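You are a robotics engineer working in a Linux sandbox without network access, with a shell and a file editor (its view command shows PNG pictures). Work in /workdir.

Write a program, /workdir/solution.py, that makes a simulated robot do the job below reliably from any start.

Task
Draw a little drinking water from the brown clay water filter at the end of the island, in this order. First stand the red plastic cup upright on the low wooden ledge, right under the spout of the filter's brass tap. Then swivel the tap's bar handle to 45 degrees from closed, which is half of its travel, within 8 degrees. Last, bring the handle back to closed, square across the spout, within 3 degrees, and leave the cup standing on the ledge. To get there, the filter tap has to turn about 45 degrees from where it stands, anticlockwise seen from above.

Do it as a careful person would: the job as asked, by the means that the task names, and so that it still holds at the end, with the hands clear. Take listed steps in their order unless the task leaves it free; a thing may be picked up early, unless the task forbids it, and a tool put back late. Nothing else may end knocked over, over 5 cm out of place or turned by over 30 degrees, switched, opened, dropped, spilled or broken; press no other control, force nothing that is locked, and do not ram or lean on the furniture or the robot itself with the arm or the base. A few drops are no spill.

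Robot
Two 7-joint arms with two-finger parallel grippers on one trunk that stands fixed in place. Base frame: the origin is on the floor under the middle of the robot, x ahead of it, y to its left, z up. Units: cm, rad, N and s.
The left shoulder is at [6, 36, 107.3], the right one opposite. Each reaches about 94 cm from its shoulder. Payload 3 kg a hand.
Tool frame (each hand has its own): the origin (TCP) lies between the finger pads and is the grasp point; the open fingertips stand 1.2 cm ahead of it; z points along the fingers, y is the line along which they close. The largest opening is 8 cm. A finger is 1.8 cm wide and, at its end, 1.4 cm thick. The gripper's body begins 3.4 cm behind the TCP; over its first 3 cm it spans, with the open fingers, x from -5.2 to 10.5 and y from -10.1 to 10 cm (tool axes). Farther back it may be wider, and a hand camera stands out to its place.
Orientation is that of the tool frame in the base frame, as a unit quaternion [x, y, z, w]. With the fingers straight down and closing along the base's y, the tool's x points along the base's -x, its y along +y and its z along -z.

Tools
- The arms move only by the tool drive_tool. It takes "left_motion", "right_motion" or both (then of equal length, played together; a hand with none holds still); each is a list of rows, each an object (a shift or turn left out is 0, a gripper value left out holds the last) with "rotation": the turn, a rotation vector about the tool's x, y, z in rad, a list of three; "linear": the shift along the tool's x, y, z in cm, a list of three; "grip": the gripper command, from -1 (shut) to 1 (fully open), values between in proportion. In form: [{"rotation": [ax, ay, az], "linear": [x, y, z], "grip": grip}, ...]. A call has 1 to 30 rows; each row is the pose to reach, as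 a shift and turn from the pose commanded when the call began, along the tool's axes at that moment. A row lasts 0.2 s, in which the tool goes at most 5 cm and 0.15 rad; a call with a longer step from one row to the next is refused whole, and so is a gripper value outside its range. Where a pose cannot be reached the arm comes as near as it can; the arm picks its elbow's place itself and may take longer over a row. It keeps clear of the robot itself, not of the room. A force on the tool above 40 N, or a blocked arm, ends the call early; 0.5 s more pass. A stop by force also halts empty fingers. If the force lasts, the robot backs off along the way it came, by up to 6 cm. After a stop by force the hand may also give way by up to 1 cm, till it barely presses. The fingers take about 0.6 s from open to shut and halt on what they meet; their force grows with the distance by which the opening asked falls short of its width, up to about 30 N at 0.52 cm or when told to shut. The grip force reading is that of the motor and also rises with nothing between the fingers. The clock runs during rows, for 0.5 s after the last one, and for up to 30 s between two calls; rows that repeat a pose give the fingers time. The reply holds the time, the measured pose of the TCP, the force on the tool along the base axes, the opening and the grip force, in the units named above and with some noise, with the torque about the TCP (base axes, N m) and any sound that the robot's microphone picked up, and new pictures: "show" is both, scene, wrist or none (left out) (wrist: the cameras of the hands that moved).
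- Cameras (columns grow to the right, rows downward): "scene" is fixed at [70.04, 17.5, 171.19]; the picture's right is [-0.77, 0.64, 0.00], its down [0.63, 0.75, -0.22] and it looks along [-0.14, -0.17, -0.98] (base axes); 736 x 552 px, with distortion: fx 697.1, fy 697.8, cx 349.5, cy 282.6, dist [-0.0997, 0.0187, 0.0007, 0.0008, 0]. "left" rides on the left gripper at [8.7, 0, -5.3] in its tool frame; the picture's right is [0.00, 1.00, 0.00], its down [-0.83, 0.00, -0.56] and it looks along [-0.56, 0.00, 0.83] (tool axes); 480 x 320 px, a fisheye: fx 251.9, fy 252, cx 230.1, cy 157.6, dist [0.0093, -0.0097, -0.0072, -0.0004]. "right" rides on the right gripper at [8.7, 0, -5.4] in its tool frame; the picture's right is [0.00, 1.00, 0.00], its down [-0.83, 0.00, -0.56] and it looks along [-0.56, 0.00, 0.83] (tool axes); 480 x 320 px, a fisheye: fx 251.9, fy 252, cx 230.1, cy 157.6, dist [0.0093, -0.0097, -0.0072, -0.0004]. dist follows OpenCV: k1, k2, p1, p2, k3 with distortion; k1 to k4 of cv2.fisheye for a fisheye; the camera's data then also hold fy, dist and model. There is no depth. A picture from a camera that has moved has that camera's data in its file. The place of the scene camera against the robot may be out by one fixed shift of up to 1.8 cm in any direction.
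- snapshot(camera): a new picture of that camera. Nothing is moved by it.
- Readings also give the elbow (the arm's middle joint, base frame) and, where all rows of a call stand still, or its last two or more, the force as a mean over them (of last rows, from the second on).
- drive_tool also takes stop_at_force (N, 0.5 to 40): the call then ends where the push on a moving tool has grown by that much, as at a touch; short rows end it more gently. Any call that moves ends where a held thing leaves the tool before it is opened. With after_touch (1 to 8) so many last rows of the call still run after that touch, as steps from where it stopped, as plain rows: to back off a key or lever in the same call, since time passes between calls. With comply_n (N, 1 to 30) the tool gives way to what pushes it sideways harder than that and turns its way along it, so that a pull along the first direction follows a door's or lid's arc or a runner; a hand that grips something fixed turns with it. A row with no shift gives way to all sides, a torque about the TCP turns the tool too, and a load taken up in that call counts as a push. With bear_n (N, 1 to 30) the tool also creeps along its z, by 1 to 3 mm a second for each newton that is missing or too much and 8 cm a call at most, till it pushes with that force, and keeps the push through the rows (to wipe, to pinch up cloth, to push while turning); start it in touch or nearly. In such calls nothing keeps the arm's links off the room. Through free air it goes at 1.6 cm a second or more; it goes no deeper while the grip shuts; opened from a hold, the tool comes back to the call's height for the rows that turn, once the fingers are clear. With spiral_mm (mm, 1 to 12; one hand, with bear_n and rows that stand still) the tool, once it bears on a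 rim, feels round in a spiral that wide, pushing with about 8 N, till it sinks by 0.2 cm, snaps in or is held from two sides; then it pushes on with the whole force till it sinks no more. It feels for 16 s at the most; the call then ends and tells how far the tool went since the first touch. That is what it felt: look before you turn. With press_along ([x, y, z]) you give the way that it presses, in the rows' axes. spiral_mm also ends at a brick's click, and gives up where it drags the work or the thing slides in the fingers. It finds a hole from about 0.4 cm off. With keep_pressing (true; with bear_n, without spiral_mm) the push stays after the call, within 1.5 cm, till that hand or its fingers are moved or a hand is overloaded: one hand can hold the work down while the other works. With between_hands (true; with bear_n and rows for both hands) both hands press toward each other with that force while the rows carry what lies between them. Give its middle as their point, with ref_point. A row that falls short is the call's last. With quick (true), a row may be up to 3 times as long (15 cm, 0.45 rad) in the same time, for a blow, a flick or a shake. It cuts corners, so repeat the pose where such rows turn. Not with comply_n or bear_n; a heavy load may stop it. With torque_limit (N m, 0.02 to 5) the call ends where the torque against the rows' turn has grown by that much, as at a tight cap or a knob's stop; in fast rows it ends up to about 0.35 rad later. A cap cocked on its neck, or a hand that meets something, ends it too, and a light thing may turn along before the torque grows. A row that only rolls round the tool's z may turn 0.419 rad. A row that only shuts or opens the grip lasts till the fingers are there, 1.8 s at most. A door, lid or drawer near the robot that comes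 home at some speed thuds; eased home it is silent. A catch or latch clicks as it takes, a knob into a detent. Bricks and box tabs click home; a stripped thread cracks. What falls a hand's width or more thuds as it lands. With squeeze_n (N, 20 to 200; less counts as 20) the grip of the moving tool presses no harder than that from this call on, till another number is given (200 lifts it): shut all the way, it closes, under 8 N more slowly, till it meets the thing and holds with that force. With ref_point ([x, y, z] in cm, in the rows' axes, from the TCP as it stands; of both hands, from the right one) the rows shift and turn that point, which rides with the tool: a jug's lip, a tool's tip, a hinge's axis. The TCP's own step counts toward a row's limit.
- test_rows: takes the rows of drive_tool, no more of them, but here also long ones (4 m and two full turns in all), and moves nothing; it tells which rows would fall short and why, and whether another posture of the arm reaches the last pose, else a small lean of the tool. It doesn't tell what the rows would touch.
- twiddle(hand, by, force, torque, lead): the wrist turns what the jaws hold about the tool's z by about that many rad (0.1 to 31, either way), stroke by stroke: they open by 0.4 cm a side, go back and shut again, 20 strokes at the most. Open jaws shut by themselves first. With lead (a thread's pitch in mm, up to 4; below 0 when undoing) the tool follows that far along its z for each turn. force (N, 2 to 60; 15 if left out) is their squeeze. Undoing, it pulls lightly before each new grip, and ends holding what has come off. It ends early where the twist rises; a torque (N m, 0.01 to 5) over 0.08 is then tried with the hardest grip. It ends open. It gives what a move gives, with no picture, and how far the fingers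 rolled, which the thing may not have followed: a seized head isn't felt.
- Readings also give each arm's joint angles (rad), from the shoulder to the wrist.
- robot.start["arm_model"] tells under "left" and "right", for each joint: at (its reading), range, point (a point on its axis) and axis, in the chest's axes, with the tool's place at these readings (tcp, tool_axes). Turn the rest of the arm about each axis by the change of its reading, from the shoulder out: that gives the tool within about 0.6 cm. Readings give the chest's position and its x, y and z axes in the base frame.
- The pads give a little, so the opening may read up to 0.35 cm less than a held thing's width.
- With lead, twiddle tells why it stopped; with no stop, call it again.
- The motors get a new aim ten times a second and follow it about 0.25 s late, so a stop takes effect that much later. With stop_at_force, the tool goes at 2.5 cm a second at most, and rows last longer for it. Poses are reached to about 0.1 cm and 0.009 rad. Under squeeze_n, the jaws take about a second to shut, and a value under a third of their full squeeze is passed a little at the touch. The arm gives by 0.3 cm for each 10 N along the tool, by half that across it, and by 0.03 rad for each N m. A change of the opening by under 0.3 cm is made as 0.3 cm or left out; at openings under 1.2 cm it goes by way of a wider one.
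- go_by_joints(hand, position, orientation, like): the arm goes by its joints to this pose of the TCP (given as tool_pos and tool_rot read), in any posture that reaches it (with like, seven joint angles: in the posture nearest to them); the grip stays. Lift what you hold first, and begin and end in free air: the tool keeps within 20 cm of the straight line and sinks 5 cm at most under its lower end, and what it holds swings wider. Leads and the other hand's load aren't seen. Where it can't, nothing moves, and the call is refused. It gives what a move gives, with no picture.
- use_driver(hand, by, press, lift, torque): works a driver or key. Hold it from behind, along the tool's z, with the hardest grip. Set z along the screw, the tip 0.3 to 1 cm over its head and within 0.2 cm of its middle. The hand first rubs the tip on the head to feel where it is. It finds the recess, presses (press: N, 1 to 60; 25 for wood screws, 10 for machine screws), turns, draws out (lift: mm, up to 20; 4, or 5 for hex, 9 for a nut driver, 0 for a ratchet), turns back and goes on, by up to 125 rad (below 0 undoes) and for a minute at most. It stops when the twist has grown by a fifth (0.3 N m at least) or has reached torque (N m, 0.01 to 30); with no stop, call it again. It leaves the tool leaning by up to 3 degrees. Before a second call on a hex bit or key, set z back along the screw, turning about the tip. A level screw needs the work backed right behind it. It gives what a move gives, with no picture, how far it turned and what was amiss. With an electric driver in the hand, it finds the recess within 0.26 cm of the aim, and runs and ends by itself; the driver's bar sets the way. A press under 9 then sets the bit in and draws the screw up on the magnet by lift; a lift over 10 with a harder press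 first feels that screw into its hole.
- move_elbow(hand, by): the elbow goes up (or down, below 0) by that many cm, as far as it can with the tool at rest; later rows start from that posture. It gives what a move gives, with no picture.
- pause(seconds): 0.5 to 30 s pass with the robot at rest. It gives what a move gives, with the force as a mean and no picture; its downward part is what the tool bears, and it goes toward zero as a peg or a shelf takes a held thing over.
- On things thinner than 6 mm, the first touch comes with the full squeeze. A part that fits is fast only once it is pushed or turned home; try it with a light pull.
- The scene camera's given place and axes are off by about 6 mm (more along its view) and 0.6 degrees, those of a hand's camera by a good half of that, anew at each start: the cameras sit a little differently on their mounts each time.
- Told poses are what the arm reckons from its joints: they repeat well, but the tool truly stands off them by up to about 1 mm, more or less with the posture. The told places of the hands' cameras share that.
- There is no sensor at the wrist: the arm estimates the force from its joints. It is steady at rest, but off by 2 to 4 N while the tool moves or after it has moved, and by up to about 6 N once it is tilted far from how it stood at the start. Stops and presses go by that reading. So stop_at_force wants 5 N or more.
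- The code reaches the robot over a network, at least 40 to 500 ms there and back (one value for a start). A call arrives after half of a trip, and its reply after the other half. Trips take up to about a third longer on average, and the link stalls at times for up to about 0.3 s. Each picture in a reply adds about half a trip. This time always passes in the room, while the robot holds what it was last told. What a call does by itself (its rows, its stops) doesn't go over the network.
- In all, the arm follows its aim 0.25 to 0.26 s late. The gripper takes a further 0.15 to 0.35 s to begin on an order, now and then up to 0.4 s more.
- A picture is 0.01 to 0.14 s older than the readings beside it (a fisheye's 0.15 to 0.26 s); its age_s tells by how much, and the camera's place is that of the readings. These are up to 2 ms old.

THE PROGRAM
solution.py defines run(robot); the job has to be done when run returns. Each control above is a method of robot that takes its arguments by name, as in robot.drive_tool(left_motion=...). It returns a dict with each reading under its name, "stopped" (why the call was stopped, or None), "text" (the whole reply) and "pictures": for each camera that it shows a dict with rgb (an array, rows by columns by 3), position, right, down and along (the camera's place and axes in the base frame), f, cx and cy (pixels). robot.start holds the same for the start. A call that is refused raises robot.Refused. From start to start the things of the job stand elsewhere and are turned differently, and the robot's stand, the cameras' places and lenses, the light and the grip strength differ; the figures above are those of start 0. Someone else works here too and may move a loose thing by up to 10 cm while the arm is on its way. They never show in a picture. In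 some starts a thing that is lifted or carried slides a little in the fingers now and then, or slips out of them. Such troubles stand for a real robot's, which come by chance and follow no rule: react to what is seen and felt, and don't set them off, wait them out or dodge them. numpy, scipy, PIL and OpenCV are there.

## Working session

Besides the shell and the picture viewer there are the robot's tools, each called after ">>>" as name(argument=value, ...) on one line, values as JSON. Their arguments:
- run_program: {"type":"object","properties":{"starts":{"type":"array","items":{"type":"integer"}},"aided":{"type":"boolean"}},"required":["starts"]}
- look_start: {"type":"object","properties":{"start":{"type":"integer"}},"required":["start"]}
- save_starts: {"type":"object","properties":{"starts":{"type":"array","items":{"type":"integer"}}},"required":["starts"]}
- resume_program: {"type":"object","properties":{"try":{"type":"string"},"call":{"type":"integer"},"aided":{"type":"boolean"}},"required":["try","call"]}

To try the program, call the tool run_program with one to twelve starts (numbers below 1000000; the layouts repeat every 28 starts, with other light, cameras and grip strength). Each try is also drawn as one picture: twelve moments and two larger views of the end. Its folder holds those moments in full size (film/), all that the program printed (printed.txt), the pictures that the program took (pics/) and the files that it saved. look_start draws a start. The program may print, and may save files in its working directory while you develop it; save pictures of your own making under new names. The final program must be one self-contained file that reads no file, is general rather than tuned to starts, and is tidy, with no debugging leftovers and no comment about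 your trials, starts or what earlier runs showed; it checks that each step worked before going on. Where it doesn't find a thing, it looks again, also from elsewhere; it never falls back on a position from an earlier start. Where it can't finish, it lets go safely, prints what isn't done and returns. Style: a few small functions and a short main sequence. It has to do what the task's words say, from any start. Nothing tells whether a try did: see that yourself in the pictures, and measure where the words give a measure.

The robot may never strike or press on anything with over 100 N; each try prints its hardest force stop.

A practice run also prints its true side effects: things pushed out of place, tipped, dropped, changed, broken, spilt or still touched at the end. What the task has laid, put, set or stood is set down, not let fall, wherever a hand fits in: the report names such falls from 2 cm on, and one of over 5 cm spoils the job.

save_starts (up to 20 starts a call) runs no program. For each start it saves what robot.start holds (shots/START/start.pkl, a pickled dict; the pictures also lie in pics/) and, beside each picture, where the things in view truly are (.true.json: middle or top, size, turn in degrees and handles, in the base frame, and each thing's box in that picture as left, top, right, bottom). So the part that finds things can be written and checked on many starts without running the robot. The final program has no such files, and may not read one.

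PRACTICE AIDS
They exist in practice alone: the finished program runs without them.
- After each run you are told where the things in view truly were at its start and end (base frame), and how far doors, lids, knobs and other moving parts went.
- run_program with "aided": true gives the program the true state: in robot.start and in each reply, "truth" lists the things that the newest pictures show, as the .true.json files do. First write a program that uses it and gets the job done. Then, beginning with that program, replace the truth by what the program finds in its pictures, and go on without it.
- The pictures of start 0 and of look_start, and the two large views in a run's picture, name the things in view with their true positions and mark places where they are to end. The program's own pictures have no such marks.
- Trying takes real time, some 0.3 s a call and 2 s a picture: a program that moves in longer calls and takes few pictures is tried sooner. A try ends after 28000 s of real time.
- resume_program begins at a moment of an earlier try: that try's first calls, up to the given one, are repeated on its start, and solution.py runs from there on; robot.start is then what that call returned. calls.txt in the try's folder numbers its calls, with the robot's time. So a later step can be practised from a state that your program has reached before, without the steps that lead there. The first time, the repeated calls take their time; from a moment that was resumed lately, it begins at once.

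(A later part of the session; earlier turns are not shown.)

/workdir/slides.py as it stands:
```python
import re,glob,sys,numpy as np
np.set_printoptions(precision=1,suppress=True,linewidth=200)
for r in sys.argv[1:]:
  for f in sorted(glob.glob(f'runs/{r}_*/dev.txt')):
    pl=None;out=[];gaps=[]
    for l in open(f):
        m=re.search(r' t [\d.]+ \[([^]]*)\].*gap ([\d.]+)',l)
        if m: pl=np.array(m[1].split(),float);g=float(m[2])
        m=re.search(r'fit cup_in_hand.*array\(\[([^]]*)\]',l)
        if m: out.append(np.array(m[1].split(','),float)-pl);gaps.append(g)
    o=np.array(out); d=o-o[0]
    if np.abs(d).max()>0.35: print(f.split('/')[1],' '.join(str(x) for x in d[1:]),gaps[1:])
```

>>> run_program(starts=[236,237,238,239,240,241,242,243,244,245,246,247])

```text
start 236: the program ran to its end; ended at 97 s after 65 calls; force stops 0; side effects: none; picture: runs/018_start236/film.png
truly, at the start (base frame, cm): plastic cup middle [49.0, -52.0, 96.3], turned -90.0 degrees; filter's cup ledge top [24.0, -41.5, 52.6], turned -90.0 degrees; filter tap middle [24.0, -45.0, 73.7], turned to 0.0 degrees (shut 0.0, open 90.0); filter lid middle [24.0, -60.0, 105.5], turned -90.0 degrees; ice shaver pusher middle [68.6, -61.5, 113.1], turned to -0.0 degrees (shut 0.0, open 115.0); filter's top pot middle [24.0, -60.0, 95.5], turned -90.0 degrees; ice shaver disc middle [68.0, -61.5, 109.5], turned to 0.0 degrees (shut 0.0, open 360.0); ice shaver middle [67.5, -63.5, 104.0], turned 180.0 degrees
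truly, at the end (base frame, cm): plastic cup middle [24.0, -41.7, 57.4], turned -102.0 degrees; filter's cup ledge top [24.0, -41.5, 52.6], turned -90.0 degrees; filter tap middle [24.0, -45.0, 73.7], turned to -0.0 degrees (shut 0.0, open 90.0); filter's top pot middle [24.0, -60.0, 95.5], turned -90.0 degrees; filter lid middle [24.0, -60.0, 105.5], turned -90.0 degrees
truly, parts that move: filter tap turns from 0 (shut) to 90 (open) degrees: 0 at the start, 0 to 43.8 on the way, -0 at the end; ice shaver pusher turns from 0 (shut) to 115 (open) degrees: -0 at the start, -0 to -0 on the way, -0 at the end; ice shaver disc turns from 0 (shut) to 360 (open) degrees: 0 at the start, 0 to 0 on the way, 0 at the end; ice shaver wheel turns from 0 (shut) to 360 (open) degrees: 0 at the start, 0 to 0 on the way, 0 at the end
Done: the cup stands under the spout, and the tap was half open and is shut again.

start 237: the program ran to its end; ended at 101 s after 65 calls; force stops 0; side effects: none; picture: runs/018_start237/film.png
truly, at the start (base frame, cm): plastic cup middle [71.4, 5.0, 96.3], turned -45.0 degrees; filter's cup ledge top [46.3, -5.3, 52.6], turned -45.0 degrees; filter tap middle [48.8, -7.8, 73.7], turned to 0.0 degrees (shut 0.0, open 90.0); filter lid middle [59.4, -18.4, 105.5], turned -45.0 degrees; filter's top pot middle [59.4, -18.4, 95.5], turned -45.0 degrees; ice shaver disc middle [91.6, 11.7, 109.5], turned to 0.0 degrees (shut 0.0, open 360.0); ice shaver pusher middle [92.0, 12.1, 113.1], turned to -0.0 degrees (shut 0.0, open 115.0); ice shaver middle [92.6, 9.9, 104.0], turned -135.0 degrees
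truly, at the end (base frame, cm): plastic cup middle [46.3, -5.3, 57.4], turned -60.0 degrees; filter's cup ledge top [46.3, -5.3, 52.6], turned -45.0 degrees; filter tap middle [48.8, -7.8, 73.7], turned to 0.0 degrees (shut 0.0, open 90.0); filter's top pot middle [59.4, -18.4, 95.5], turned -45.0 degrees; filter lid middle [59.4, -18.4, 105.5], turned -45.0 degrees
truly, parts that move: filter tap turns from 0 (shut) to 90 (open) degrees: 0 at the start, 0 to 45.1 on the way, 0 at the end; ice shaver disc turns from 0 (shut) to 360 (open) degrees: 0 at the start, 0 to 0 on the way, 0 at the end; ice shaver pusher turns from 0 (shut) to 115 (open) degrees: -0 at the start, -0 to -0 on the way, -0 at the end; ice shaver wheel turns from 0 (shut) to 360 (open) degrees: 0 at the start, 0 to 0 on the way, 0 at the end
Done: the cup stands under the spout, and the tap was half open and is shut again.

start 238: the program ran to its end; ended at 102 s after 65 calls; force stops 0; side effects: none; picture: runs/018_start238/film.png
truly, at the start (base frame, cm): plastic cup middle [78.5, 12.1, 96.3], turned -45.0 degrees; filter's cup ledge top [53.4, 1.8, 52.6], turned -45.0 degrees; filter tap middle [55.9, -0.7, 73.7], turned to 0.0 degrees (shut 0.0, open 90.0); filter lid middle [66.5, -11.3, 105.5], turned -45.0 degrees; filter's top pot middle [66.5, -11.3, 95.5], turned -45.0 degrees; ice shaver pusher middle [99.1, 19.2, 113.1], turned to -0.0 degrees (shut 0.0, open 115.0); ice shaver disc middle [98.6, 18.8, 109.5], turned to 0.0 degrees (shut 0.0, open 360.0)
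truly, at the end (base frame, cm): plastic cup middle [53.5, 1.6, 57.4], turned -58.0 degrees; filter's cup ledge top [53.4, 1.8, 52.6], turned -45.0 degrees; filter tap middle [55.9, -0.7, 73.7], turned to 0.0 degrees (shut 0.0, open 90.0); filter's top pot middle [66.5, -11.3, 95.5], turned -45.0 degrees; filter lid middle [66.5, -11.3, 105.5], turned -45.0 degrees
truly, parts that move: filter tap turns from 0 (shut) to 90 (open) degrees: 0 at the start, 0 to 44.9 on the way, 0 at the end; ice shaver pusher turns from 0 (shut) to 115 (open) degrees: -0 at the start, -0 to -0 on the way, -0 at the end; ice shaver disc turns from 0 (shut) to 360 (open) degrees: 0 at the start, 0 to 0 on the way, 0 at the end; ice shaver wheel turns from 0 (shut) to 360 (open) degrees: 0 at the start, 0 to 0 on the way, 0 at the end
Done: the cup stands under the spout, and the tap was half open and is shut again.

start 239: the program ran to its end; ended at 98 s after 65 calls; force stops 0; side effects: none; picture: runs/018_start239/film.png
truly, at the start (base frame, cm): plastic cup middle [71.4, 12.0, 96.3], turned -45.0 degrees; filter's cup ledge top [46.3, 1.8, 52.6], turned -45.0 degrees; filter tap middle [48.8, -0.7, 73.7], turned to 0.0 degrees (shut 0.0, open 90.0); filter lid middle [59.4, -11.3, 105.5], turned -45.0 degrees; filter's top pot middle [59.4, -11.3, 95.5], turned -45.0 degrees; ice shaver pusher middle [92.0, 19.2, 113.1], turned to -0.0 degrees (shut 0.0, open 115.0); ice shaver disc middle [91.6, 18.8, 109.5], turned to 0.0 degrees (shut 0.0, open 360.0); ice shaver middle [92.6, 17.0, 104.0], turned -135.0 degrees
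truly, at the end (base frame, cm): plastic cup middle [46.3, 1.9, 57.4], turned -60.0 degrees; filter's cup ledge top [46.3, 1.8, 52.6], turned -45.0 degrees; filter tap middle [48.8, -0.7, 73.7], turned to 0.0 degrees (shut 0.0, open 90.0); filter's top pot middle [59.4, -11.3, 95.5], turned -45.0 degrees; filter lid middle [59.4, -11.3, 105.5], turned -45.0 degrees
truly, parts that move: filter tap turns from 0 (shut) to 90 (open) degrees: 0 at the start, 0 to 44.8 on the way, 0 at the end; ice shaver pusher turns from 0 (shut) to 115 (open) degrees: -0 at the start, -0 to -0 on the way, -0 at the end; ice shaver disc turns from 0 (shut) to 360 (open) degrees: 0 at the start, 0 to 0 on the way, 0 at the end; ice shaver wheel turns from 0 (shut) to 360 (open) degrees: 0 at the start, 0 to 0 on the way, 0 at the end
Done: the cup stands under the spout, and the tap was half open and is shut again.

start 240: the program ran to its end; ended at 111 s after 65 calls; force stops 0; side effects: none; picture: runs/018_start240/film.png
truly, at the start (base frame, cm): plastic cup middle [58.7, 14.8, 96.3], turned 45.0 degrees; filter's cup ledge top [68.9, -10.3, 52.6], turned 45.0 degrees; filter tap middle [71.4, -7.8, 73.7], turned to 0.0 degrees (shut 0.0, open 90.0); ice shaver disc middle [52.0, 35.0, 109.5], turned to 0.0 degrees (shut 0.0, open 360.0); ice shaver pusher middle [51.5, 35.4, 113.1], turned to -0.0 degrees (shut 0.0, open 115.0); ice shaver middle [53.7, 36.1, 104.0], turned -45.0 degrees; ice shaver wheel middle [46.6, 49.6, 112.2], turned to 0.0 degrees (shut 0.0, open 360.0); filter lid middle [82.0, 2.8, 105.5], turned 45.0 degrees; filter's top pot middle [82.0, 2.8, 95.5], turned 45.0 degrees
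truly, at the end (base frame, cm): plastic cup middle [68.9, -10.4, 57.4], turned 30.0 degrees; filter's cup ledge top [68.9, -10.3, 52.6], turned 45.0 degrees; filter tap middle [71.4, -7.8, 73.7], turned to -0.0 degrees (shut 0.0, open 90.0); ice shaver pusher middle [51.5, 35.4, 113.1], turned to -0.0 degrees (shut 0.0, open 115.0); ice shaver wheel middle [46.6, 49.6, 112.2], turned to 0.0 degrees (shut 0.0, open 360.0); ice shaver disc middle [52.0, 35.0, 109.5], turned to 0.0 degrees (shut 0.0, open 360.0); filter's top pot middle [82.0, 2.8, 95.5], turned 45.0 degrees; ice shaver middle [53.7, 36.1, 104.0], turned -45.0 degrees; scale pan middle [50.9, 67.9, 112.7], turned 45.0 degrees; filter lid middle [82.0, 2.8, 105.5], turned 45.0 degrees
truly, parts that move: filter tap turns from 0 (shut) to 90 (open) degrees: 0 at the start, 0 to 45 on the way, -0 at the end; ice shaver disc turns from 0 (shut) to 360 (open) degrees: 0 at the start, 0 to 0 on the way, 0 at the end; ice shaver pusher turns from 0 (shut) to 115 (open) degrees: -0 at the start, -0 to -0 on the way, -0 at the end; ice shaver wheel turns from 0 (shut) to 360 (open) degrees: 0 at the start, 0 to 0 on the way, 0 at the end; market scale plate slides from -3 (shut) to 22 (open) mm: -0 at the start, -0 to -0 on the way, -0 at the end
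Done: the cup stands under the spout, and the tap was half open and is shut again.

start 241: the program ran to its end; ended at 110 s after 65 calls; force stops 0; side effects: none; picture: runs/018_start241/film.png
truly, at the start (base frame, cm): plastic cup middle [71.4, 4.9, 96.3], turned -45.0 degrees; filter's cup ledge top [46.3, -5.3, 52.6], turned -45.0 degrees; filter tap middle [48.8, -7.8, 73.7], turned to 0.0 degrees (shut 0.0, open 90.0); filter lid middle [59.4, -18.4, 105.5], turned -45.0 degrees; filter's top pot middle [59.4, -18.4, 95.5], turned -45.0 degrees; ice shaver pusher middle [92.0, 12.1, 113.1], turned to -0.0 degrees (shut 0.0, open 115.0); ice shaver disc middle [91.6, 11.7, 109.5], turned to 0.0 degrees (shut 0.0, open 360.0)
truly, at the end (base frame, cm): plastic cup middle [46.4, -5.3, 57.4], turned -55.0 degrees; filter's cup ledge top [46.3, -5.3, 52.6], turned -45.0 degrees; filter tap middle [48.8, -7.8, 73.7], turned to 0.0 degrees (shut 0.0, open 90.0); filter's top pot middle [59.4, -18.4, 95.5], turned -45.0 degrees; filter lid middle [59.4, -18.4, 105.5], turned -45.0 degrees
truly, parts that move: filter tap turns from 0 (shut) to 90 (open) degrees: 0 at the start, 0 to 45.6 on the way, 0 at the end; ice shaver pusher turns from 0 (shut) to 115 (open) degrees: -0 at the start, -0 to -0 on the way, -0 at the end; ice shaver disc turns from 0 (shut) to 360 (open) degrees: 0 at the start, 0 to 0 on the way, 0 at the end; ice shaver wheel turns from 0 (shut) to 360 (open) degrees: 0 at the start, 0 to 0 on the way, 0 at the end
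Done: the cup stands under the spout, and the tap was half open and is shut again.

start 242: the program ran to its end; ended at 96 s after 65 calls; force stops 0; side effects: none; picture: runs/018_start242/film.png
truly, at the start (base frame, cm): plastic cup middle [78.5, 12.0, 96.3], turned -45.0 degrees; filter's cup ledge top [53.4, 1.8, 52.6], turned -45.0 degrees; filter tap middle [55.9, -0.7, 73.7], turned to 0.0 degrees (shut 0.0, open 90.0); filter lid middle [66.5, -11.3, 105.5], turned -45.0 degrees; filter's top pot middle [66.5, -11.3, 95.5], turned -45.0 degrees
truly, at the end (base frame, cm): plastic cup middle [53.1, 1.8, 57.4], turned -59.0 degrees; filter's cup ledge top [53.4, 1.8, 52.6], turned -45.0 degrees; filter tap middle [55.9, -0.7, 73.7], turned to 0.0 degrees (shut 0.0, open 90.0); filter's top pot middle [66.5, -11.3, 95.5], turned -45.0 degrees; filter lid middle [66.5, -11.3, 105.5], turned -45.0 degrees
truly, parts that move: filter tap turns from 0 (shut) to 90 (open) degrees: 0 at the start, 0 to 45.4 on the way, 0 at the end; ice shaver pusher turns from 0 (shut) to 115 (open) degrees: -0 at the start, -0 to -0 on the way, -0 at the end; ice shaver disc turns from 0 (shut) to 360 (open) degrees: 0 at the start, 0 to 0 on the way, 0 at the end; ice shaver wheel turns from 0 (shut) to 360 (open) degrees: 0 at the start, 0 to 0 on the way, 0 at the end
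Done: the cup stands under the spout, and the tap was half open and is shut again.

start 243: the program ran to its end; ended at 104 s after 67 calls; force stops 0; side effects: none; picture: runs/018_start243/film.png
truly, at the start (base frame, cm): plastic cup middle [75.0, 1.4, 96.3], turned -45.0 degrees; filter's cup ledge top [49.9, -8.8, 52.6], turned -45.0 degrees; filter tap middle [52.3, -11.3, 73.7], turned to 0.0 degrees (shut 0.0, open 90.0); filter lid middle [62.9, -21.9, 105.5], turned -45.0 degrees; filter's top pot middle [62.9, -21.9, 95.5], turned -45.0 degrees; ice shaver pusher middle [95.5, 8.6, 113.1], turned to -0.0 degrees (shut 0.0, open 115.0); ice shaver middle [96.2, 6.4, 104.0], turned -135.0 degrees
truly, at the end (base frame, cm): plastic cup middle [50.0, -8.9, 57.4], turned -55.0 degrees; filter's cup ledge top [49.9, -8.8, 52.6], turned -45.0 degrees; filter tap middle [52.3, -11.3, 73.7], turned to 0.0 degrees (shut 0.0, open 90.0); filter's top pot middle [62.9, -21.9, 95.5], turned -45.0 degrees; filter lid middle [62.9, -21.9, 105.5], turned -45.0 degrees
truly, parts that move: filter tap turns from 0 (shut) to 90 (open) degrees: 0 at the start, 0 to 46 on the way, 0 at the end; ice shaver pusher turns from 0 (shut) to 115 (open) degrees: -0 at the start, -0 to -0 on the way, -0 at the end; ice shaver disc turns from 0 (shut) to 360 (open) degrees: 0 at the start, 0 to 0 on the way, 0 at the end; ice shaver wheel turns from 0 (shut) to 360 (open) degrees: 0 at the start, 0 to 0 on the way, 0 at the end
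Done: the cup stands under the spout, and the tap was half open and is shut again.

start 244: the program ran to its end; ended at 104 s after 67 calls; force stops 0; side effects: none; picture: runs/018_start244/film.png
truly, at the start (base frame, cm): plastic cup middle [75.0, 1.4, 96.3], turned -45.0 degrees; filter's cup ledge top [49.9, -8.8, 52.6], turned -45.0 degrees; filter tap middle [52.3, -11.3, 73.7], turned to 0.0 degrees (shut 0.0, open 90.0); filter lid middle [62.9, -21.9, 105.5], turned -45.0 degrees; filter's top pot middle [62.9, -21.9, 95.5], turned -45.0 degrees; ice shaver pusher middle [95.5, 8.6, 113.1], turned to -0.0 degrees (shut 0.0, open 115.0); ice shaver disc middle [95.1, 8.1, 109.5], turned to 0.0 degrees (shut 0.0, open 360.0)
truly, at the end (base frame, cm): plastic cup middle [49.4, -8.7, 57.4], turned -59.0 degrees; filter's cup ledge top [49.9, -8.8, 52.6], turned -45.0 degrees; filter tap middle [52.3, -11.3, 73.7], turned to 0.0 degrees (shut 0.0, open 90.0); filter's top pot middle [62.9, -21.9, 95.5], turned -45.0 degrees; filter lid middle [62.9, -21.9, 105.5], turned -45.0 degrees
truly, parts that move: filter tap turns from 0 (shut) to 90 (open) degrees: 0 at the start, 0 to 45.2 on the way, 0 at the end; ice shaver pusher turns from 0 (shut) to 115 (open) degrees: -0 at the start, -0 to -0 on the way, -0 at the end; ice shaver disc turns from 0 (shut) to 360 (open) degrees: 0 at the start, 0 to 0 on the way, 0 at the end; ice shaver wheel turns from 0 (shut) to 360 (open) degrees: 0 at the start, 0 to 0 on the way, 0 at the end
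Done: the cup stands under the spout, and the tap was half open and is shut again.

start 245: the program ran to its end; ended at 102 s after 69 calls; force stops 0; side effects: none; picture: runs/018_start245/film.png
truly, at the start (base frame, cm): plastic cup middle [74.9, 8.5, 96.3], turned -45.0 degrees; filter's cup ledge top [49.9, -1.7, 52.6], turned -45.0 degrees; filter tap middle [52.3, -4.2, 73.7], turned to 0.0 degrees (shut 0.0, open 90.0); filter lid middle [62.9, -14.8, 105.5], turned -45.0 degrees; filter's top pot middle [62.9, -14.8, 95.5], turned -45.0 degrees; ice shaver pusher middle [95.5, 15.7, 113.1], turned to -0.0 degrees (shut 0.0, open 115.0); ice shaver disc middle [95.1, 15.2, 109.5], turned to 0.0 degrees (shut 0.0, open 360.0); ice shaver middle [96.2, 13.5, 104.0], turned -135.0 degrees
truly, at the end (base frame, cm): plastic cup middle [50.0, -1.9, 57.4], turned -56.0 degrees; filter's cup ledge top [49.9, -1.7, 52.6], turned -45.0 degrees; filter tap middle [52.3, -4.2, 73.7], turned to 0.0 degrees (shut 0.0, open 90.0); filter's top pot middle [62.9, -14.8, 95.5], turned -45.0 degrees; filter lid middle [62.9, -14.8, 105.5], turned -45.0 degrees
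truly, parts that move: filter tap turns from 0 (shut) to 90 (open) degrees: 0 at the start, 0 to 44.4 on the way, 0 at the end; ice shaver pusher turns from 0 (shut) to 115 (open) degrees: -0 at the start, -0 to -0 on the way, -0 at the end; ice shaver disc turns from 0 (shut) to 360 (open) degrees: 0 at the start, 0 to 0 on the way, 0 at the end; ice shaver wheel turns from 0 (shut) to 360 (open) degrees: 0 at the start, 0 to 0 on the way, 0 at the end
Done: the cup stands under the spout, and the tap was half open and is shut again.

start 246: the program ran to its end; ended at 103 s after 65 calls; force stops 0; side effects: none; picture: runs/018_start246/film.png
truly, at the start (base frame, cm): plastic cup middle [58.7, 14.8, 96.3], turned 45.0 degrees; filter's cup ledge top [68.9, -10.3, 52.6], turned 45.0 degrees; filter tap middle [71.4, -7.8, 73.7], turned to 0.0 degrees (shut 0.0, open 90.0); ice shaver pusher middle [51.5, 35.4, 113.1], turned to -0.0 degrees (shut 0.0, open 115.0); ice shaver disc middle [52.0, 35.0, 109.5], turned to 0.0 degrees (shut 0.0, open 360.0); ice shaver middle [53.7, 36.1, 104.0], turned -45.0 degrees; ice shaver wheel middle [46.6, 49.6, 112.2], turned to 0.0 degrees (shut 0.0, open 360.0); filter lid middle [82.0, 2.8, 105.5], turned 45.0 degrees; plastic cup middle [67.5, 54.8, 96.3], turned 45.0 degrees; filter's top pot middle [82.0, 2.8, 95.5], turned 45.0 degrees
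truly, at the end (base frame, cm): plastic cup middle [69.0, -10.2, 57.4], turned 35.0 degrees; filter's cup ledge top [68.9, -10.3, 52.6], turned 45.0 degrees; filter tap middle [71.4, -7.8, 73.7], turned to 0.0 degrees (shut 0.0, open 90.0); ice shaver pusher middle [51.5, 35.4, 113.1], turned to -0.0 degrees (shut 0.0, open 115.0); ice shaver wheel middle [46.6, 49.6, 112.2], turned to 0.0 degrees (shut 0.0, open 360.0); ice shaver disc middle [52.0, 35.0, 109.5], turned to 0.0 degrees (shut 0.0, open 360.0); filter's top pot middle [82.0, 2.8, 95.5], turned 45.0 degrees; ice shaver middle [53.7, 36.1, 104.0], turned -45.0 degrees; scale pan middle [50.9, 67.9, 112.7], turned 45.0 degrees; filter lid middle [82.0, 2.8, 105.5], turned 45.0 degrees
truly, parts that move: filter tap turns from 0 (shut) to 90 (open) degrees: 0 at the start, 0 to 44.6 on the way, 0 at the end; ice shaver pusher turns from 0 (shut) to 115 (open) degrees: -0 at the start, -0 to -0 on the way, -0 at the end; ice shaver disc turns from 0 (shut) to 360 (open) degrees: 0 at the start, 0 to 0 on the way, 0 at the end; ice shaver wheel turns from 0 (shut) to 360 (open) degrees: 0 at the start, 0 to 0 on the way, 0 at the end; market scale plate slides from -3 (shut) to 22 (open) mm: -0 at the start, -0 to -0 on the way, -0 at the end
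Done: the cup stands under the spout, and the tap was half open and is shut again.

start 247: the program ran to its end; ended at 98 s after 65 calls; force stops 0; side effects: none; picture: runs/018_start247/film.png
truly, at the start (base frame, cm): plastic cup middle [75.0, 1.4, 96.3], turned -45.0 degrees; filter's cup ledge top [49.9, -8.8, 52.6], turned -45.0 degrees; filter tap middle [52.3, -11.3, 73.7], turned to 0.0 degrees (shut 0.0, open 90.0); filter lid middle [62.9, -21.9, 105.5], turned -45.0 degrees; filter's top pot middle [62.9, -21.9, 95.5], turned -45.0 degrees; ice shaver pusher middle [95.5, 8.6, 113.1], turned to -0.0 degrees (shut 0.0, open 115.0); ice shaver disc middle [95.1, 8.1, 109.5], turned to 0.0 degrees (shut 0.0, open 360.0)
truly, at the end (base frame, cm): plastic cup middle [49.9, -8.8, 57.4], turned -59.0 degrees; filter's cup ledge top [49.9, -8.8, 52.6], turned -45.0 degrees; filter tap middle [52.3, -11.3, 73.7], turned to 0.0 degrees (shut 0.0, open 90.0); filter's top pot middle [62.9, -21.9, 95.5], turned -45.0 degrees; filter lid middle [62.9, -21.9, 105.5], turned -45.0 degrees
truly, parts that move: filter tap turns from 0 (shut) to 90 (open) degrees: 0 at the start, 0 to 44.5 on the way, 0 at the end; ice shaver pusher turns from 0 (shut) to 115 (open) degrees: -0 at the start, -0 to -0 on the way, -0 at the end; ice shaver disc turns from 0 (shut) to 360 (open) degrees: 0 at the start, 0 to 0 on the way, 0 at the end; ice shaver wheel turns from 0 (shut) to 360 (open) degrees: 0 at the start, 0 to 0 on the way, 0 at the end
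Done: the cup stands under the spout, and the tap was half open and is shut again.
```

```bash
cd /workdir && python3 stats.py 018; grep -l MISHAP runs/018*/dev.txt; python3 slides.py 018
```

```text
018_start236 cs [0.79 0.82] min {'tap': 0.85, 'cup': 0.95, 'hand': 0.92, 'bar': 0.81} dis 0.44 
     h 6.5 6.5 6.4 6.5 6.6 6.5 ang -1.3 -1.0 20.1 38.1 43.2 -1.1 cups [ 7.3 25. ] [-3.4  0.1] gap 7.13 
018_start237 cs [0.63 0.8  0.73] min {'tap': 0.86, 'cup': 0.95, 'hand': 0.94, 'bar': 0.79} dis 0.59 
     h 6.5 6.7 6.6 6.5 6.7 6.6 ang 1.3 1.2 23.2 38.3 44.9 0.6 cups [ 6.9 25. ] [-3.6  0.1] gap 7.06 
018_start238 cs [0.68 0.66] min {'tap': 0.74, 'cup': 0.94, 'hand': 0.93, 'bar': 0.74} dis 0.53 
     h 6.6 6.6 6.7 6.6 6.6 6.6 ang 0.6 0.6 22.0 37.9 44.3 0.8 cups [ 7.5 24.9] [-3.2 -0.1] gap 7.07 
018_start239 cs [0.76 0.74] min {'tap': 0.86, 'cup': 0.96, 'hand': 0.91, 'bar': 0.8} dis 0.54 
     h 6.5 6.5 6.4 6.5 6.5 6.5 ang 0.6 0.2 22.4 37.2 43.7 0.3 cups [ 7.1 24.9] [-3.5 -0. ] gap 7.03 
018_start240 cs [0.71 0.77] min {'tap': 0.78, 'cup': 0.95, 'hand': 0.93, 'bar': 0.8} dis 0.57 
     h 6.5 7.0 7.0 7.0 7.0 7.0 ang 0.8 1.1 23.6 37.2 44.2 1.0 cups [ 7.1 24.9] [-3.7  0. ] gap 7.07 
018_start241 cs [0.63 0.83 0.61 0.53 0.6  0.68] min {'tap': 0.78, 'cup': 0.96, 'hand': 0.96, 'bar': 0.78} dis 0.56 
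     h 6.7 6.7 6.7 6.7 6.8 6.7 ang 0.5 0.3 22.2 38.1 44.8 0.1 cups [ 6.9 24.9] [-3.7  0. ] gap 7.2 
018_start242 cs [0.72 0.74] min {'tap': 0.83, 'cup': 0.94, 'hand': 0.95, 'bar': 0.79} dis 0.55 
     h 6.4 6.4 6.4 6.3 6.4 6.4 ang -0.4 -0.1 21.8 37.2 44.9 -0.7 cups [ 7.2 25. ] [-3.9 -0. ] gap 7.13 
018_start243 cs [0.81 0.81] min {'tap': 0.81, 'cup': 0.95, 'hand': 0.95, 'bar': 0.8} dis 0.56 
     h 6.4 6.4 6.4 6.5 6.5 6.5 ang 0.3 -0.0 19.1 39.5 42.2 45.0 -0.1 cups [ 7.2 24.8] [-3.4  0.1] gap 7.15 
018_start244 cs [0.84 0.81] min {'tap': 0.86, 'cup': 0.95, 'hand': 0.96, 'bar': 0.83} dis 0.82 
     h 6.6 7.1 7.1 7.1 7.0 7.0 ang -0.5 -0.7 25.2 39.2 43.7 -0.6 cups [ 7.5 24.7] [13.8 22.2] [-3.8 -0.4] gap 6.98 
018_start245 cs [0.68 0.72] min {'tap': 0.81, 'cup': 0.95, 'hand': 0.94, 'bar': 0.8} dis 0.79 
     h 6.6 6.6 6.6 6.6 6.6 6.6 ang 0.2 0.4 14.2 37.5 43.6 0.7 cups [ 7.3 25. ] [15.5 23.6] [-3.4  0. ] gap 7.17 
018_start246 cs [0.58 0.82] min {'tap': 0.87, 'cup': 0.94, 'hand': 0.95, 'bar': 0.82} dis 0.49 
     h 6.6 6.6 6.6 6.6 6.7 6.6 ang -0.3 -0.3 16.3 39.6 43.4 0.0 cups [ 7.2 24.8] [-3.4 -0.2] gap 7.17 
018_start247 cs [0.68 0.73] min {'tap': 0.86, 'cup': 0.96, 'hand': 0.93, 'bar': 0.8} dis 0.53 
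     h 6.4 6.5 6.4 6.4 6.3 6.4 ang 0.7 0.7 19.4 37.8 43.6 0.6 cups [ 7.1 24.9] [-3.6  0.1] gap 7.06 
018_start240 [-0.  -0.1 -0.5] [ 0.4 -0.3 -0.5] [ 0.3 -0.3 -0.5] [ 0.2 -0.3 -0.5] [ 0.2 -0.3 -0.5] [7.22, 7.07, 7.07, 7.07, 7.07]
018_start244 [ 0.1 -0.2 -0.6] [ 0.2 -0.4 -0.5] [ 0.4 -0.4 -0.5] [ 0.4 -0.5 -0.5] [ 0.4 -0.4 -0.5] [7.13, 7.06, 6.98, 6.98, 6.98]
```

```bash
cd /workdir && ls runs | cut -c1-3 | uniq -c | tail -5; cat final.py devtail.py | cmp - solution.py && echo "solution = final + logging"; diff final_v2.py final.py
```

```text
      9 014
      3 015
     12 016
     12 017
     12 018
solution = final + logging
254c254
<         self.tap = None
---
>         self.tap, self.closed_angle = None, 0
368c368
<     """Fix the tap's frame from three close views that agree."""
---
>     """Fix the tap's frame from three close views that agree, and note how the closed handle looks."""
370c370
<     for vantage in (ABOVE_TAP, BESIDE_TAP, BEFORE_TAP):
---
>     for vantage in (ABOVE_TAP, BEFORE_TAP, BESIDE_TAP):
378a379
>     hand.closed_angle = bar_angle(hand, 0)
517c518
<         if abs(bar_angle(hand, 0)) < 2:
---
>         if abs(bar_angle(hand, 0) - hand.closed_angle) < 1.5:
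```

>>> run_program(starts=[1001,1002,1003,1004,1005,1006,1007,1008,1009,1010,1011,1012])

```text
start 1001: the program ran to its end; ended at 109 s after 65 calls; force stops 0; side effects: none; picture: runs/019_start1001/film.png
truly, at the start (base frame, cm): plastic cup middle [75.0, 8.5, 96.3], turned -45.0 degrees; filter's cup ledge top [49.9, -1.8, 52.6], turned -45.0 degrees; filter tap middle [52.3, -4.2, 73.7], turned to 0.0 degrees (shut 0.0, open 90.0); filter lid middle [62.9, -14.8, 105.5], turned -45.0 degrees; filter's top pot middle [62.9, -14.8, 95.5], turned -45.0 degrees
truly, at the end (base frame, cm): plastic cup middle [49.9, -1.8, 57.4], turned -57.0 degrees; filter's cup ledge top [49.9, -1.8, 52.6], turned -45.0 degrees; filter tap middle [52.3, -4.2, 73.7], turned to 0.0 degrees (shut 0.0, open 90.0); filter's top pot middle [62.9, -14.8, 95.5], turned -45.0 degrees; filter lid middle [62.9, -14.8, 105.5], turned -45.0 degrees
truly, parts that move: filter tap turns from 0 (shut) to 90 (open) degrees: 0 at the start, 0 to 45.8 on the way, 0 at the end; ice shaver pusher turns from 0 (shut) to 115 (open) degrees: -0 at the start, -0 to -0 on the way, -0 at the end; ice shaver disc turns from 0 (shut) to 360 (open) degrees: 0 at the start, 0 to 0 on the way, 0 at the end; ice shaver wheel turns from 0 (shut) to 360 (open) degrees: 0 at the start, 0 to 0 on the way, 0 at the end
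Done: the cup stands under the spout, and the tap was half open and is shut again.

start 1002: the program ran to its end; ended at 134 s after 65 calls; force stops 0; side effects: none; picture: runs/019_start1002/film.png
truly, at the start (base frame, cm): plastic cup middle [58.7, 14.8, 96.3], turned 45.0 degrees; filter's cup ledge top [68.9, -10.3, 52.6], turned 45.0 degrees; filter tap middle [71.4, -7.8, 73.7], turned to 0.0 degrees (shut 0.0, open 90.0); ice shaver pusher middle [51.5, 35.4, 113.1], turned to -0.0 degrees (shut 0.0, open 115.0); ice shaver disc middle [52.0, 35.0, 109.5], turned to 0.0 degrees (shut 0.0, open 360.0); ice shaver middle [53.7, 36.1, 104.0], turned -45.0 degrees; ice shaver wheel middle [46.6, 49.6, 112.2], turned to 0.0 degrees (shut 0.0, open 360.0); filter lid middle [82.0, 2.8, 105.5], turned 45.0 degrees; filter's top pot middle [82.0, 2.8, 95.5], turned 45.0 degrees
truly, at the end (base frame, cm): plastic cup middle [68.8, -10.1, 57.4], turned 26.0 degrees; filter's cup ledge top [68.9, -10.3, 52.6], turned 45.0 degrees; filter tap middle [71.4, -7.8, 73.7], turned to 0.0 degrees (shut 0.0, open 90.0); ice shaver pusher middle [51.5, 35.4, 113.1], turned to -0.0 degrees (shut 0.0, open 115.0); ice shaver wheel middle [46.6, 49.6, 112.2], turned to 0.0 degrees (shut 0.0, open 360.0); ice shaver disc middle [52.0, 35.0, 109.5], turned to 0.0 degrees (shut 0.0, open 360.0); filter's top pot middle [82.0, 2.8, 95.5], turned 45.0 degrees; ice shaver middle [53.7, 36.1, 104.0], turned -45.0 degrees; scale pan middle [50.9, 67.9, 112.7], turned 45.0 degrees; filter lid middle [82.0, 2.8, 105.5], turned 45.0 degrees
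truly, parts that move: filter tap turns from 0 (shut) to 90 (open) degrees: 0 at the start, 0 to 44.7 on the way, 0 at the end; ice shaver pusher turns from 0 (shut) to 115 (open) degrees: -0 at the start, -0 to -0 on the way, -0 at the end; ice shaver disc turns from 0 (shut) to 360 (open) degrees: 0 at the start, 0 to 0 on the way, 0 at the end; ice shaver wheel turns from 0 (shut) to 360 (open) degrees: 0 at the start, 0 to 0 on the way, 0 at the end; market scale plate slides from -3 (shut) to 22 (open) mm: -0 at the start, -0 to -0 on the way, -0 at the end
Done: the cup stands under the spout, and the tap was half open and is shut again.

start 1003: the program ran to its end; ended at 104 s after 65 calls; force stops 0; side effects: none; picture: runs/019_start1003/film.png
truly, at the start (base frame, cm): plastic cup middle [75.0, 1.4, 96.3], turned -45.0 degrees; filter's cup ledge top [49.9, -8.8, 52.6], turned -45.0 degrees; filter tap middle [52.3, -11.3, 73.7], turned to 0.0 degrees (shut 0.0, open 90.0); filter lid middle [62.9, -21.9, 105.5], turned -45.0 degrees; filter's top pot middle [62.9, -21.9, 95.5], turned -45.0 degrees; ice shaver pusher middle [95.5, 8.6, 113.1], turned to -0.0 degrees (shut 0.0, open 115.0); ice shaver disc middle [95.1, 8.1, 109.5], turned to 0.0 degrees (shut 0.0, open 360.0); ice shaver middle [96.2, 6.4, 104.0], turned -135.0 degrees; ice shaver wheel middle [109.7, 13.5, 112.2], turned to 0.0 degrees (shut 0.0, open 360.0)
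truly, at the end (base frame, cm): plastic cup middle [49.2, -8.7, 57.4], turned -61.0 degrees; filter's cup ledge top [49.9, -8.8, 52.6], turned -45.0 degrees; filter tap middle [52.3, -11.3, 73.7], turned to 0.0 degrees (shut 0.0, open 90.0); filter's top pot middle [62.9, -21.9, 95.5], turned -45.0 degrees; filter lid middle [62.9, -21.9, 105.5], turned -45.0 degrees
truly, parts that move: filter tap turns from 0 (shut) to 90 (open) degrees: 0 at the start, 0 to 45.9 on the way, 0 at the end; ice shaver pusher turns from 0 (shut) to 115 (open) degrees: -0 at the start, -0 to -0 on the way, -0 at the end; ice shaver disc turns from 0 (shut) to 360 (open) degrees: 0 at the start, 0 to 0 on the way, 0 at the end; ice shaver wheel turns from 0 (shut) to 360 (open) degrees: 0 at the start, 0 to 0 on the way, 0 at the end
Done: the cup stands under the spout, and the tap was half open and is shut again.

start 1004: the program ran to its end; ended at 98 s after 65 calls; force stops 0; side effects: none; picture: runs/019_start1004/film.png
truly, at the start (base frame, cm): plastic cup middle [78.5, 4.9, 96.3], turned -45.0 degrees; filter's cup ledge top [53.4, -5.3, 52.6], turned -45.0 degrees; filter tap middle [55.9, -7.8, 73.7], turned to 0.0 degrees (shut 0.0, open 90.0); filter lid middle [66.5, -18.4, 105.5], turned -45.0 degrees; filter's top pot middle [66.5, -18.4, 95.5], turned -45.0 degrees; ice shaver pusher middle [99.1, 12.1, 113.1], turned to -0.0 degrees (shut 0.0, open 115.0); ice shaver disc middle [98.6, 11.7, 109.5], turned to 0.0 degrees (shut 0.0, open 360.0)
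truly, at the end (base frame, cm): plastic cup middle [53.5, -5.3, 57.4], turned -55.0 degrees; filter's cup ledge top [53.4, -5.3, 52.6], turned -45.0 degrees; filter tap middle [55.9, -7.8, 73.7], turned to 0.0 degrees (shut 0.0, open 90.0); filter's top pot middle [66.5, -18.4, 95.5], turned -45.0 degrees; filter lid middle [66.5, -18.4, 105.5], turned -45.0 degrees
truly, parts that move: filter tap turns from 0 (shut) to 90 (open) degrees: 0 at the start, 0 to 44.2 on the way, 0 at the end; ice shaver pusher turns from 0 (shut) to 115 (open) degrees: -0 at the start, -0 to -0 on the way, -0 at the end; ice shaver disc turns from 0 (shut) to 360 (open) degrees: 0 at the start, 0 to 0 on the way, 0 at the end; ice shaver wheel turns from 0 (shut) to 360 (open) degrees: 0 at the start, 0 to 0 on the way, 0 at the end
Done: the cup stands under the spout, and the tap was half open and is shut again.

start 1005: the program ran to its end; ended at 103 s after 65 calls; force stops 0; side effects: none; picture: runs/019_start1005/film.png
truly, at the start (base frame, cm): plastic cup middle [75.0, 8.5, 96.3], turned -45.0 degrees; filter's cup ledge top [49.9, -1.8, 52.6], turned -45.0 degrees; filter tap middle [52.3, -4.2, 73.7], turned to 0.0 degrees (shut 0.0, open 90.0); filter lid middle [62.9, -14.8, 105.5], turned -45.0 degrees; filter's top pot middle [62.9, -14.8, 95.5], turned -45.0 degrees; ice shaver pusher middle [95.5, 15.6, 113.1], turned to -0.0 degrees (shut 0.0, open 115.0); ice shaver disc middle [95.1, 15.2, 109.5], turned to 0.0 degrees (shut 0.0, open 360.0); ice shaver middle [96.2, 13.4, 104.0], turned -135.0 degrees
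truly, at the end (base frame, cm): plastic cup middle [49.9, -1.9, 57.4], turned -55.0 degrees; filter's cup ledge top [49.9, -1.8, 52.6], turned -45.0 degrees; filter tap middle [52.3, -4.2, 73.7], turned to 0.0 degrees (shut 0.0, open 90.0); filter's top pot middle [62.9, -14.8, 95.5], turned -45.0 degrees; filter lid middle [62.9, -14.8, 105.5], turned -45.0 degrees
truly, parts that move: filter tap turns from 0 (shut) to 90 (open) degrees: 0 at the start, 0 to 46.8 on the way, 0 at the end; ice shaver pusher turns from 0 (shut) to 115 (open) degrees: -0 at the start, -0 to -0 on the way, -0 at the end; ice shaver disc turns from 0 (shut) to 360 (open) degrees: 0 at the start, 0 to 0 on the way, 0 at the end; ice shaver wheel turns from 0 (shut) to 360 (open) degrees: 0 at the start, 0 to 0 on the way, 0 at the end
Done: the cup stands under the spout, and the tap was half open and is shut again.

start 1006: the program ran to its end; ended at 109 s after 65 calls; force stops 0; side effects: none; picture: runs/019_start1006/film.png
truly, at the start (base frame, cm): plastic cup middle [58.7, 14.8, 96.3], turned 45.0 degrees; filter's cup ledge top [68.9, -10.3, 52.6], turned 45.0 degrees; filter tap middle [71.4, -7.8, 73.7], turned to 0.0 degrees (shut 0.0, open 90.0); ice shaver pusher middle [51.5, 35.4, 113.1], turned to -0.0 degrees (shut 0.0, open 115.0); ice shaver disc middle [52.0, 35.0, 109.5], turned to 0.0 degrees (shut 0.0, open 360.0); ice shaver middle [53.7, 36.1, 104.0], turned -45.0 degrees; ice shaver wheel middle [46.6, 49.6, 112.2], turned to 0.0 degrees (shut 0.0, open 360.0); plastic cup middle [67.5, 54.8, 96.3], turned 45.0 degrees; filter lid middle [82.0, 2.8, 105.5], turned 45.0 degrees; scale pan middle [50.9, 67.9, 112.7], turned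 45.0 degrees; filter's top pot middle [82.0, 2.8, 95.5], turned 45.0 degrees; market scale middle [51.0, 67.9, 99.7], turned 135.0 degrees
truly, at the end (base frame, cm): plastic cup middle [69.1, -10.1, 57.4], turned 35.0 degrees; filter's cup ledge top [68.9, -10.3, 52.6], turned 45.0 degrees; filter tap middle [71.4, -7.8, 73.7], turned to 0.0 degrees (shut 0.0, open 90.0); ice shaver pusher middle [51.5, 35.4, 113.1], turned to -0.0 degrees (shut 0.0, open 115.0); ice shaver wheel middle [46.6, 49.6, 112.2], turned to 0.0 degrees (shut 0.0, open 360.0); ice shaver disc middle [52.0, 35.0, 109.5], turned to 0.0 degrees (shut 0.0, open 360.0); filter's top pot middle [82.0, 2.8, 95.5], turned 45.0 degrees; ice shaver middle [53.7, 36.1, 104.0], turned -45.0 degrees; scale pan middle [50.9, 67.9, 112.7], turned 45.0 degrees; filter lid middle [82.0, 2.8, 105.5], turned 45.0 degrees
truly, parts that move: filter tap turns from 0 (shut) to 90 (open) degrees: 0 at the start, 0 to 44.3 on the way, 0 at the end; ice shaver pusher turns from 0 (shut) to 115 (open) degrees: -0 at the start, -0 to -0 on the way, -0 at the end; ice shaver disc turns from 0 (shut) to 360 (open) degrees: 0 at the start, 0 to 0 on the way, 0 at the end; ice shaver wheel turns from 0 (shut) to 360 (open) degrees: 0 at the start, 0 to 0 on the way, 0 at the end; market scale plate slides from -3 (shut) to 22 (open) mm: -0 at the start, -0 to -0 on the way, -0 at the end
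Done: the cup stands under the spout, and the tap was half open and is shut again.

start 1007: the program ran to its end; ended at 99 s after 65 calls; force stops 0; side effects: none; picture: runs/019_start1007/film.png
truly, at the start (base frame, cm): plastic cup middle [75.0, 1.4, 96.3], turned -45.0 degrees; filter's cup ledge top [49.9, -8.8, 52.6], turned -45.0 degrees; filter tap middle [52.3, -11.3, 73.7], turned to 0.0 degrees (shut 0.0, open 90.0); filter lid middle [62.9, -21.9, 105.5], turned -45.0 degrees; filter's top pot middle [62.9, -21.9, 95.5], turned -45.0 degrees; ice shaver pusher middle [95.5, 8.6, 113.1], turned to -0.0 degrees (shut 0.0, open 115.0); ice shaver middle [96.2, 6.4, 104.0], turned -135.0 degrees
truly, at the end (base frame, cm): plastic cup middle [49.8, -8.8, 57.4], turned -57.0 degrees; filter's cup ledge top [49.9, -8.8, 52.6], turned -45.0 degrees; filter tap middle [52.3, -11.3, 73.7], turned to 0.0 degrees (shut 0.0, open 90.0); filter's top pot middle [62.9, -21.9, 95.5], turned -45.0 degrees; filter lid middle [62.9, -21.9, 105.5], turned -45.0 degrees
truly, parts that move: filter tap turns from 0 (shut) to 90 (open) degrees: 0 at the start, 0 to 44 on the way, 0 at the end; ice shaver pusher turns from 0 (shut) to 115 (open) degrees: -0 at the start, -0 to -0 on the way, -0 at the end; ice shaver disc turns from 0 (shut) to 360 (open) degrees: 0 at the start, 0 to 0 on the way, 0 at the end; ice shaver wheel turns from 0 (shut) to 360 (open) degrees: 0 at the start, 0 to 0 on the way, 0 at the end
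Done: the cup stands under the spout, and the tap was half open and is shut again.

start 1008: the program ran to its end; ended at 97 s after 65 calls; force stops 0; side effects: none; picture: runs/019_start1008/film.png
truly, at the start (base frame, cm): plastic cup middle [78.5, 12.1, 96.3], turned -45.0 degrees; filter's cup ledge top [53.4, 1.8, 52.6], turned -45.0 degrees; filter tap middle [55.9, -0.7, 73.7], turned to 0.0 degrees (shut 0.0, open 90.0); filter lid middle [66.5, -11.3, 105.5], turned -45.0 degrees; filter's top pot middle [66.5, -11.3, 95.5], turned -45.0 degrees
truly, at the end (base frame, cm): plastic cup middle [53.5, 1.9, 57.4], turned -63.0 degrees; filter's cup ledge top [53.4, 1.8, 52.6], turned -45.0 degrees; filter tap middle [55.9, -0.7, 73.7], turned to 0.0 degrees (shut 0.0, open 90.0); filter's top pot middle [66.5, -11.3, 95.5], turned -45.0 degrees; filter lid middle [66.5, -11.3, 105.5], turned -45.0 degrees
truly, parts that move: filter tap turns from 0 (shut) to 90 (open) degrees: 0 at the start, 0 to 45 on the way, 0 at the end; ice shaver pusher turns from 0 (shut) to 115 (open) degrees: -0 at the start, -0 to -0 on the way, -0 at the end; ice shaver disc turns from 0 (shut) to 360 (open) degrees: 0 at the start, 0 to 0 on the way, 0 at the end; ice shaver wheel turns from 0 (shut) to 360 (open) degrees: 0 at the start, 0 to 0 on the way, 0 at the end
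Done: the cup stands under the spout, and the tap was half open and is shut again.

start 1009: the program ran to its end; ended at 117 s after 65 calls; force stops 0; side effects: none; picture: runs/019_start1009/film.png
truly, at the start (base frame, cm): plastic cup middle [49.0, -52.0, 96.3], turned -90.0 degrees; filter's cup ledge top [24.0, -41.5, 52.6], turned -90.0 degrees; filter tap middle [24.0, -45.0, 73.7], turned to 0.0 degrees (shut 0.0, open 90.0); filter lid middle [24.0, -60.0, 105.5], turned -90.0 degrees; filter's top pot middle [24.0, -60.0, 95.5], turned -90.0 degrees; ice shaver pusher middle [68.6, -61.5, 113.1], turned to -0.0 degrees (shut 0.0, open 115.0); ice shaver disc middle [68.0, -61.5, 109.5], turned to 0.0 degrees (shut 0.0, open 360.0)
truly, at the end (base frame, cm): plastic cup middle [24.1, -41.5, 57.4], turned -101.0 degrees; filter's cup ledge top [24.0, -41.5, 52.6], turned -90.0 degrees; filter tap middle [24.0, -45.0, 73.7], turned to 0.0 degrees (shut 0.0, open 90.0); filter's top pot middle [24.0, -60.0, 95.5], turned -90.0 degrees; filter lid middle [24.0, -60.0, 105.5], turned -90.0 degrees
truly, parts that move: filter tap turns from 0 (shut) to 90 (open) degrees: 0 at the start, 0 to 44.6 on the way, 0 at the end; ice shaver pusher turns from 0 (shut) to 115 (open) degrees: -0 at the start, -0 to -0 on the way, -0 at the end; ice shaver disc turns from 0 (shut) to 360 (open) degrees: 0 at the start, 0 to 0 on the way, 0 at the end; ice shaver wheel turns from 0 (shut) to 360 (open) degrees: 0 at the start, 0 to 0 on the way, 0 at the end
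Done: the cup stands under the spout, and the tap was half open and is shut again.

start 1010: the program ran to its end; ended at 118 s after 65 calls; force stops 0; side effects: none; picture: runs/019_start1010/film.png
truly, at the start (base frame, cm): plastic cup middle [75.0, 1.4, 96.3], turned -45.0 degrees; filter's cup ledge top [49.9, -8.8, 52.6], turned -45.0 degrees; filter tap middle [52.3, -11.3, 73.7], turned to 0.0 degrees (shut 0.0, open 90.0); filter lid middle [62.9, -21.9, 105.5], turned -45.0 degrees; filter's top pot middle [62.9, -21.9, 95.5], turned -45.0 degrees; ice shaver pusher middle [95.5, 8.6, 113.1], turned to -0.0 degrees (shut 0.0, open 115.0); ice shaver disc middle [95.1, 8.1, 109.5], turned to 0.0 degrees (shut 0.0, open 360.0); ice shaver middle [96.2, 6.4, 104.0], turned -135.0 degrees
truly, at the end (base frame, cm): plastic cup middle [50.0, -9.0, 57.4], turned -56.0 degrees; filter's cup ledge top [49.9, -8.8, 52.6], turned -45.0 degrees; filter tap middle [52.3, -11.3, 73.7], turned to 0.0 degrees (shut 0.0, open 90.0); filter's top pot middle [62.9, -21.9, 95.5], turned -45.0 degrees; filter lid middle [62.9, -21.9, 105.5], turned -45.0 degrees
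truly, parts that move: filter tap turns from 0 (shut) to 90 (open) degrees: 0 at the start, 0 to 44.1 on the way, 0 at the end; ice shaver pusher turns from 0 (shut) to 115 (open) degrees: -0 at the start, -0 to -0 on the way, -0 at the end; ice shaver disc turns from 0 (shut) to 360 (open) degrees: 0 at the start, 0 to 0 on the way, 0 at the end; ice shaver wheel turns from 0 (shut) to 360 (open) degrees: 0 at the start, 0 to 0 on the way, 0 at the end
Done: the cup stands under the spout, and the tap was half open and is shut again.

start 1011: the program ran to its end; ended at 99 s after 65 calls; force stops 0; side effects: none; picture: runs/019_start1011/film.png
truly, at the start (base frame, cm): plastic cup middle [58.7, 14.8, 96.3], turned 45.0 degrees; filter's cup ledge top [68.9, -10.3, 52.6], turned 45.0 degrees; filter tap middle [71.4, -7.8, 73.7], turned to 0.0 degrees (shut 0.0, open 90.0); ice shaver pusher middle [51.5, 35.4, 113.1], turned to -0.0 degrees (shut 0.0, open 115.0); ice shaver disc middle [52.0, 35.0, 109.5], turned to 0.0 degrees (shut 0.0, open 360.0); ice shaver middle [53.7, 36.1, 104.0], turned -45.0 degrees; filter lid middle [82.0, 2.8, 105.5], turned 45.0 degrees; filter's top pot middle [82.0, 2.8, 95.5], turned 45.0 degrees; plastic cup middle [67.5, 54.8, 96.3], turned 45.0 degrees
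truly, at the end (base frame, cm): plastic cup middle [69.0, -10.2, 57.4], turned 35.0 degrees; filter's cup ledge top [68.9, -10.3, 52.6], turned 45.0 degrees; filter tap middle [71.4, -7.8, 73.7], turned to 0.0 degrees (shut 0.0, open 90.0); ice shaver pusher middle [51.5, 35.4, 113.1], turned to -0.0 degrees (shut 0.0, open 115.0); ice shaver wheel middle [46.6, 49.6, 112.2], turned to 0.0 degrees (shut 0.0, open 360.0); ice shaver disc middle [52.0, 35.0, 109.5], turned to 0.0 degrees (shut 0.0, open 360.0); filter's top pot middle [82.0, 2.8, 95.5], turned 45.0 degrees; ice shaver middle [53.7, 36.1, 104.0], turned -45.0 degrees; scale pan middle [50.9, 67.9, 112.7], turned 45.0 degrees; filter lid middle [82.0, 2.8, 105.5], turned 45.0 degrees
truly, parts that move: filter tap turns from 0 (shut) to 90 (open) degrees: 0 at the start, 0 to 44.9 on the way, 0 at the end; ice shaver pusher turns from 0 (shut) to 115 (open) degrees: -0 at the start, -0 to -0 on the way, -0 at the end; ice shaver disc turns from 0 (shut) to 360 (open) degrees: 0 at the start, 0 to 0 on the way, 0 at the end; ice shaver wheel turns from 0 (shut) to 360 (open) degrees: 0 at the start, 0 to 0 on the way, 0 at the end; market scale plate slides from -3 (shut) to 22 (open) mm: -0 at the start, -0 to -0 on the way, -0 at the end
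Done: the cup stands under the spout, and the tap was half open and is shut again.

start 1012: the program ran to its end; ended at 111 s after 65 calls; force stops 0; side effects: none; picture: runs/019_start1012/film.png
truly, at the start (base frame, cm): plastic cup middle [71.4, 5.0, 96.3], turned -45.0 degrees; filter's cup ledge top [46.3, -5.3, 52.6], turned -45.0 degrees; filter tap middle [48.8, -7.8, 73.7], turned to 0.0 degrees (shut 0.0, open 90.0); filter lid middle [59.4, -18.4, 105.5], turned -45.0 degrees; filter's top pot middle [59.4, -18.4, 95.5], turned -45.0 degrees; ice shaver disc middle [91.6, 11.7, 109.5], turned to 0.0 degrees (shut 0.0, open 360.0); ice shaver pusher middle [92.0, 12.1, 113.1], turned to -0.0 degrees (shut 0.0, open 115.0); ice shaver middle [92.6, 9.9, 104.0], turned -135.0 degrees
truly, at the end (base frame, cm): plastic cup middle [46.5, -5.4, 57.4], turned -59.0 degrees; filter's cup ledge top [46.3, -5.3, 52.6], turned -45.0 degrees; filter tap middle [48.8, -7.8, 73.7], turned to 0.0 degrees (shut 0.0, open 90.0); filter's top pot middle [59.4, -18.4, 95.5], turned -45.0 degrees; filter lid middle [59.4, -18.4, 105.5], turned -45.0 degrees
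truly, parts that move: filter tap turns from 0 (shut) to 90 (open) degrees: 0 at the start, 0 to 45.4 on the way, 0 at the end; ice shaver disc turns from 0 (shut) to 360 (open) degrees: 0 at the start, 0 to 0 on the way, 0 at the end; ice shaver pusher turns from 0 (shut) to 115 (open) degrees: -0 at the start, -0 to -0 on the way, -0 at the end; ice shaver wheel turns from 0 (shut) to 360 (open) degrees: 0 at the start, 0 to 0 on the way, 0 at the end
Done: the cup stands under the spout, and the tap was half open and is shut again.
```

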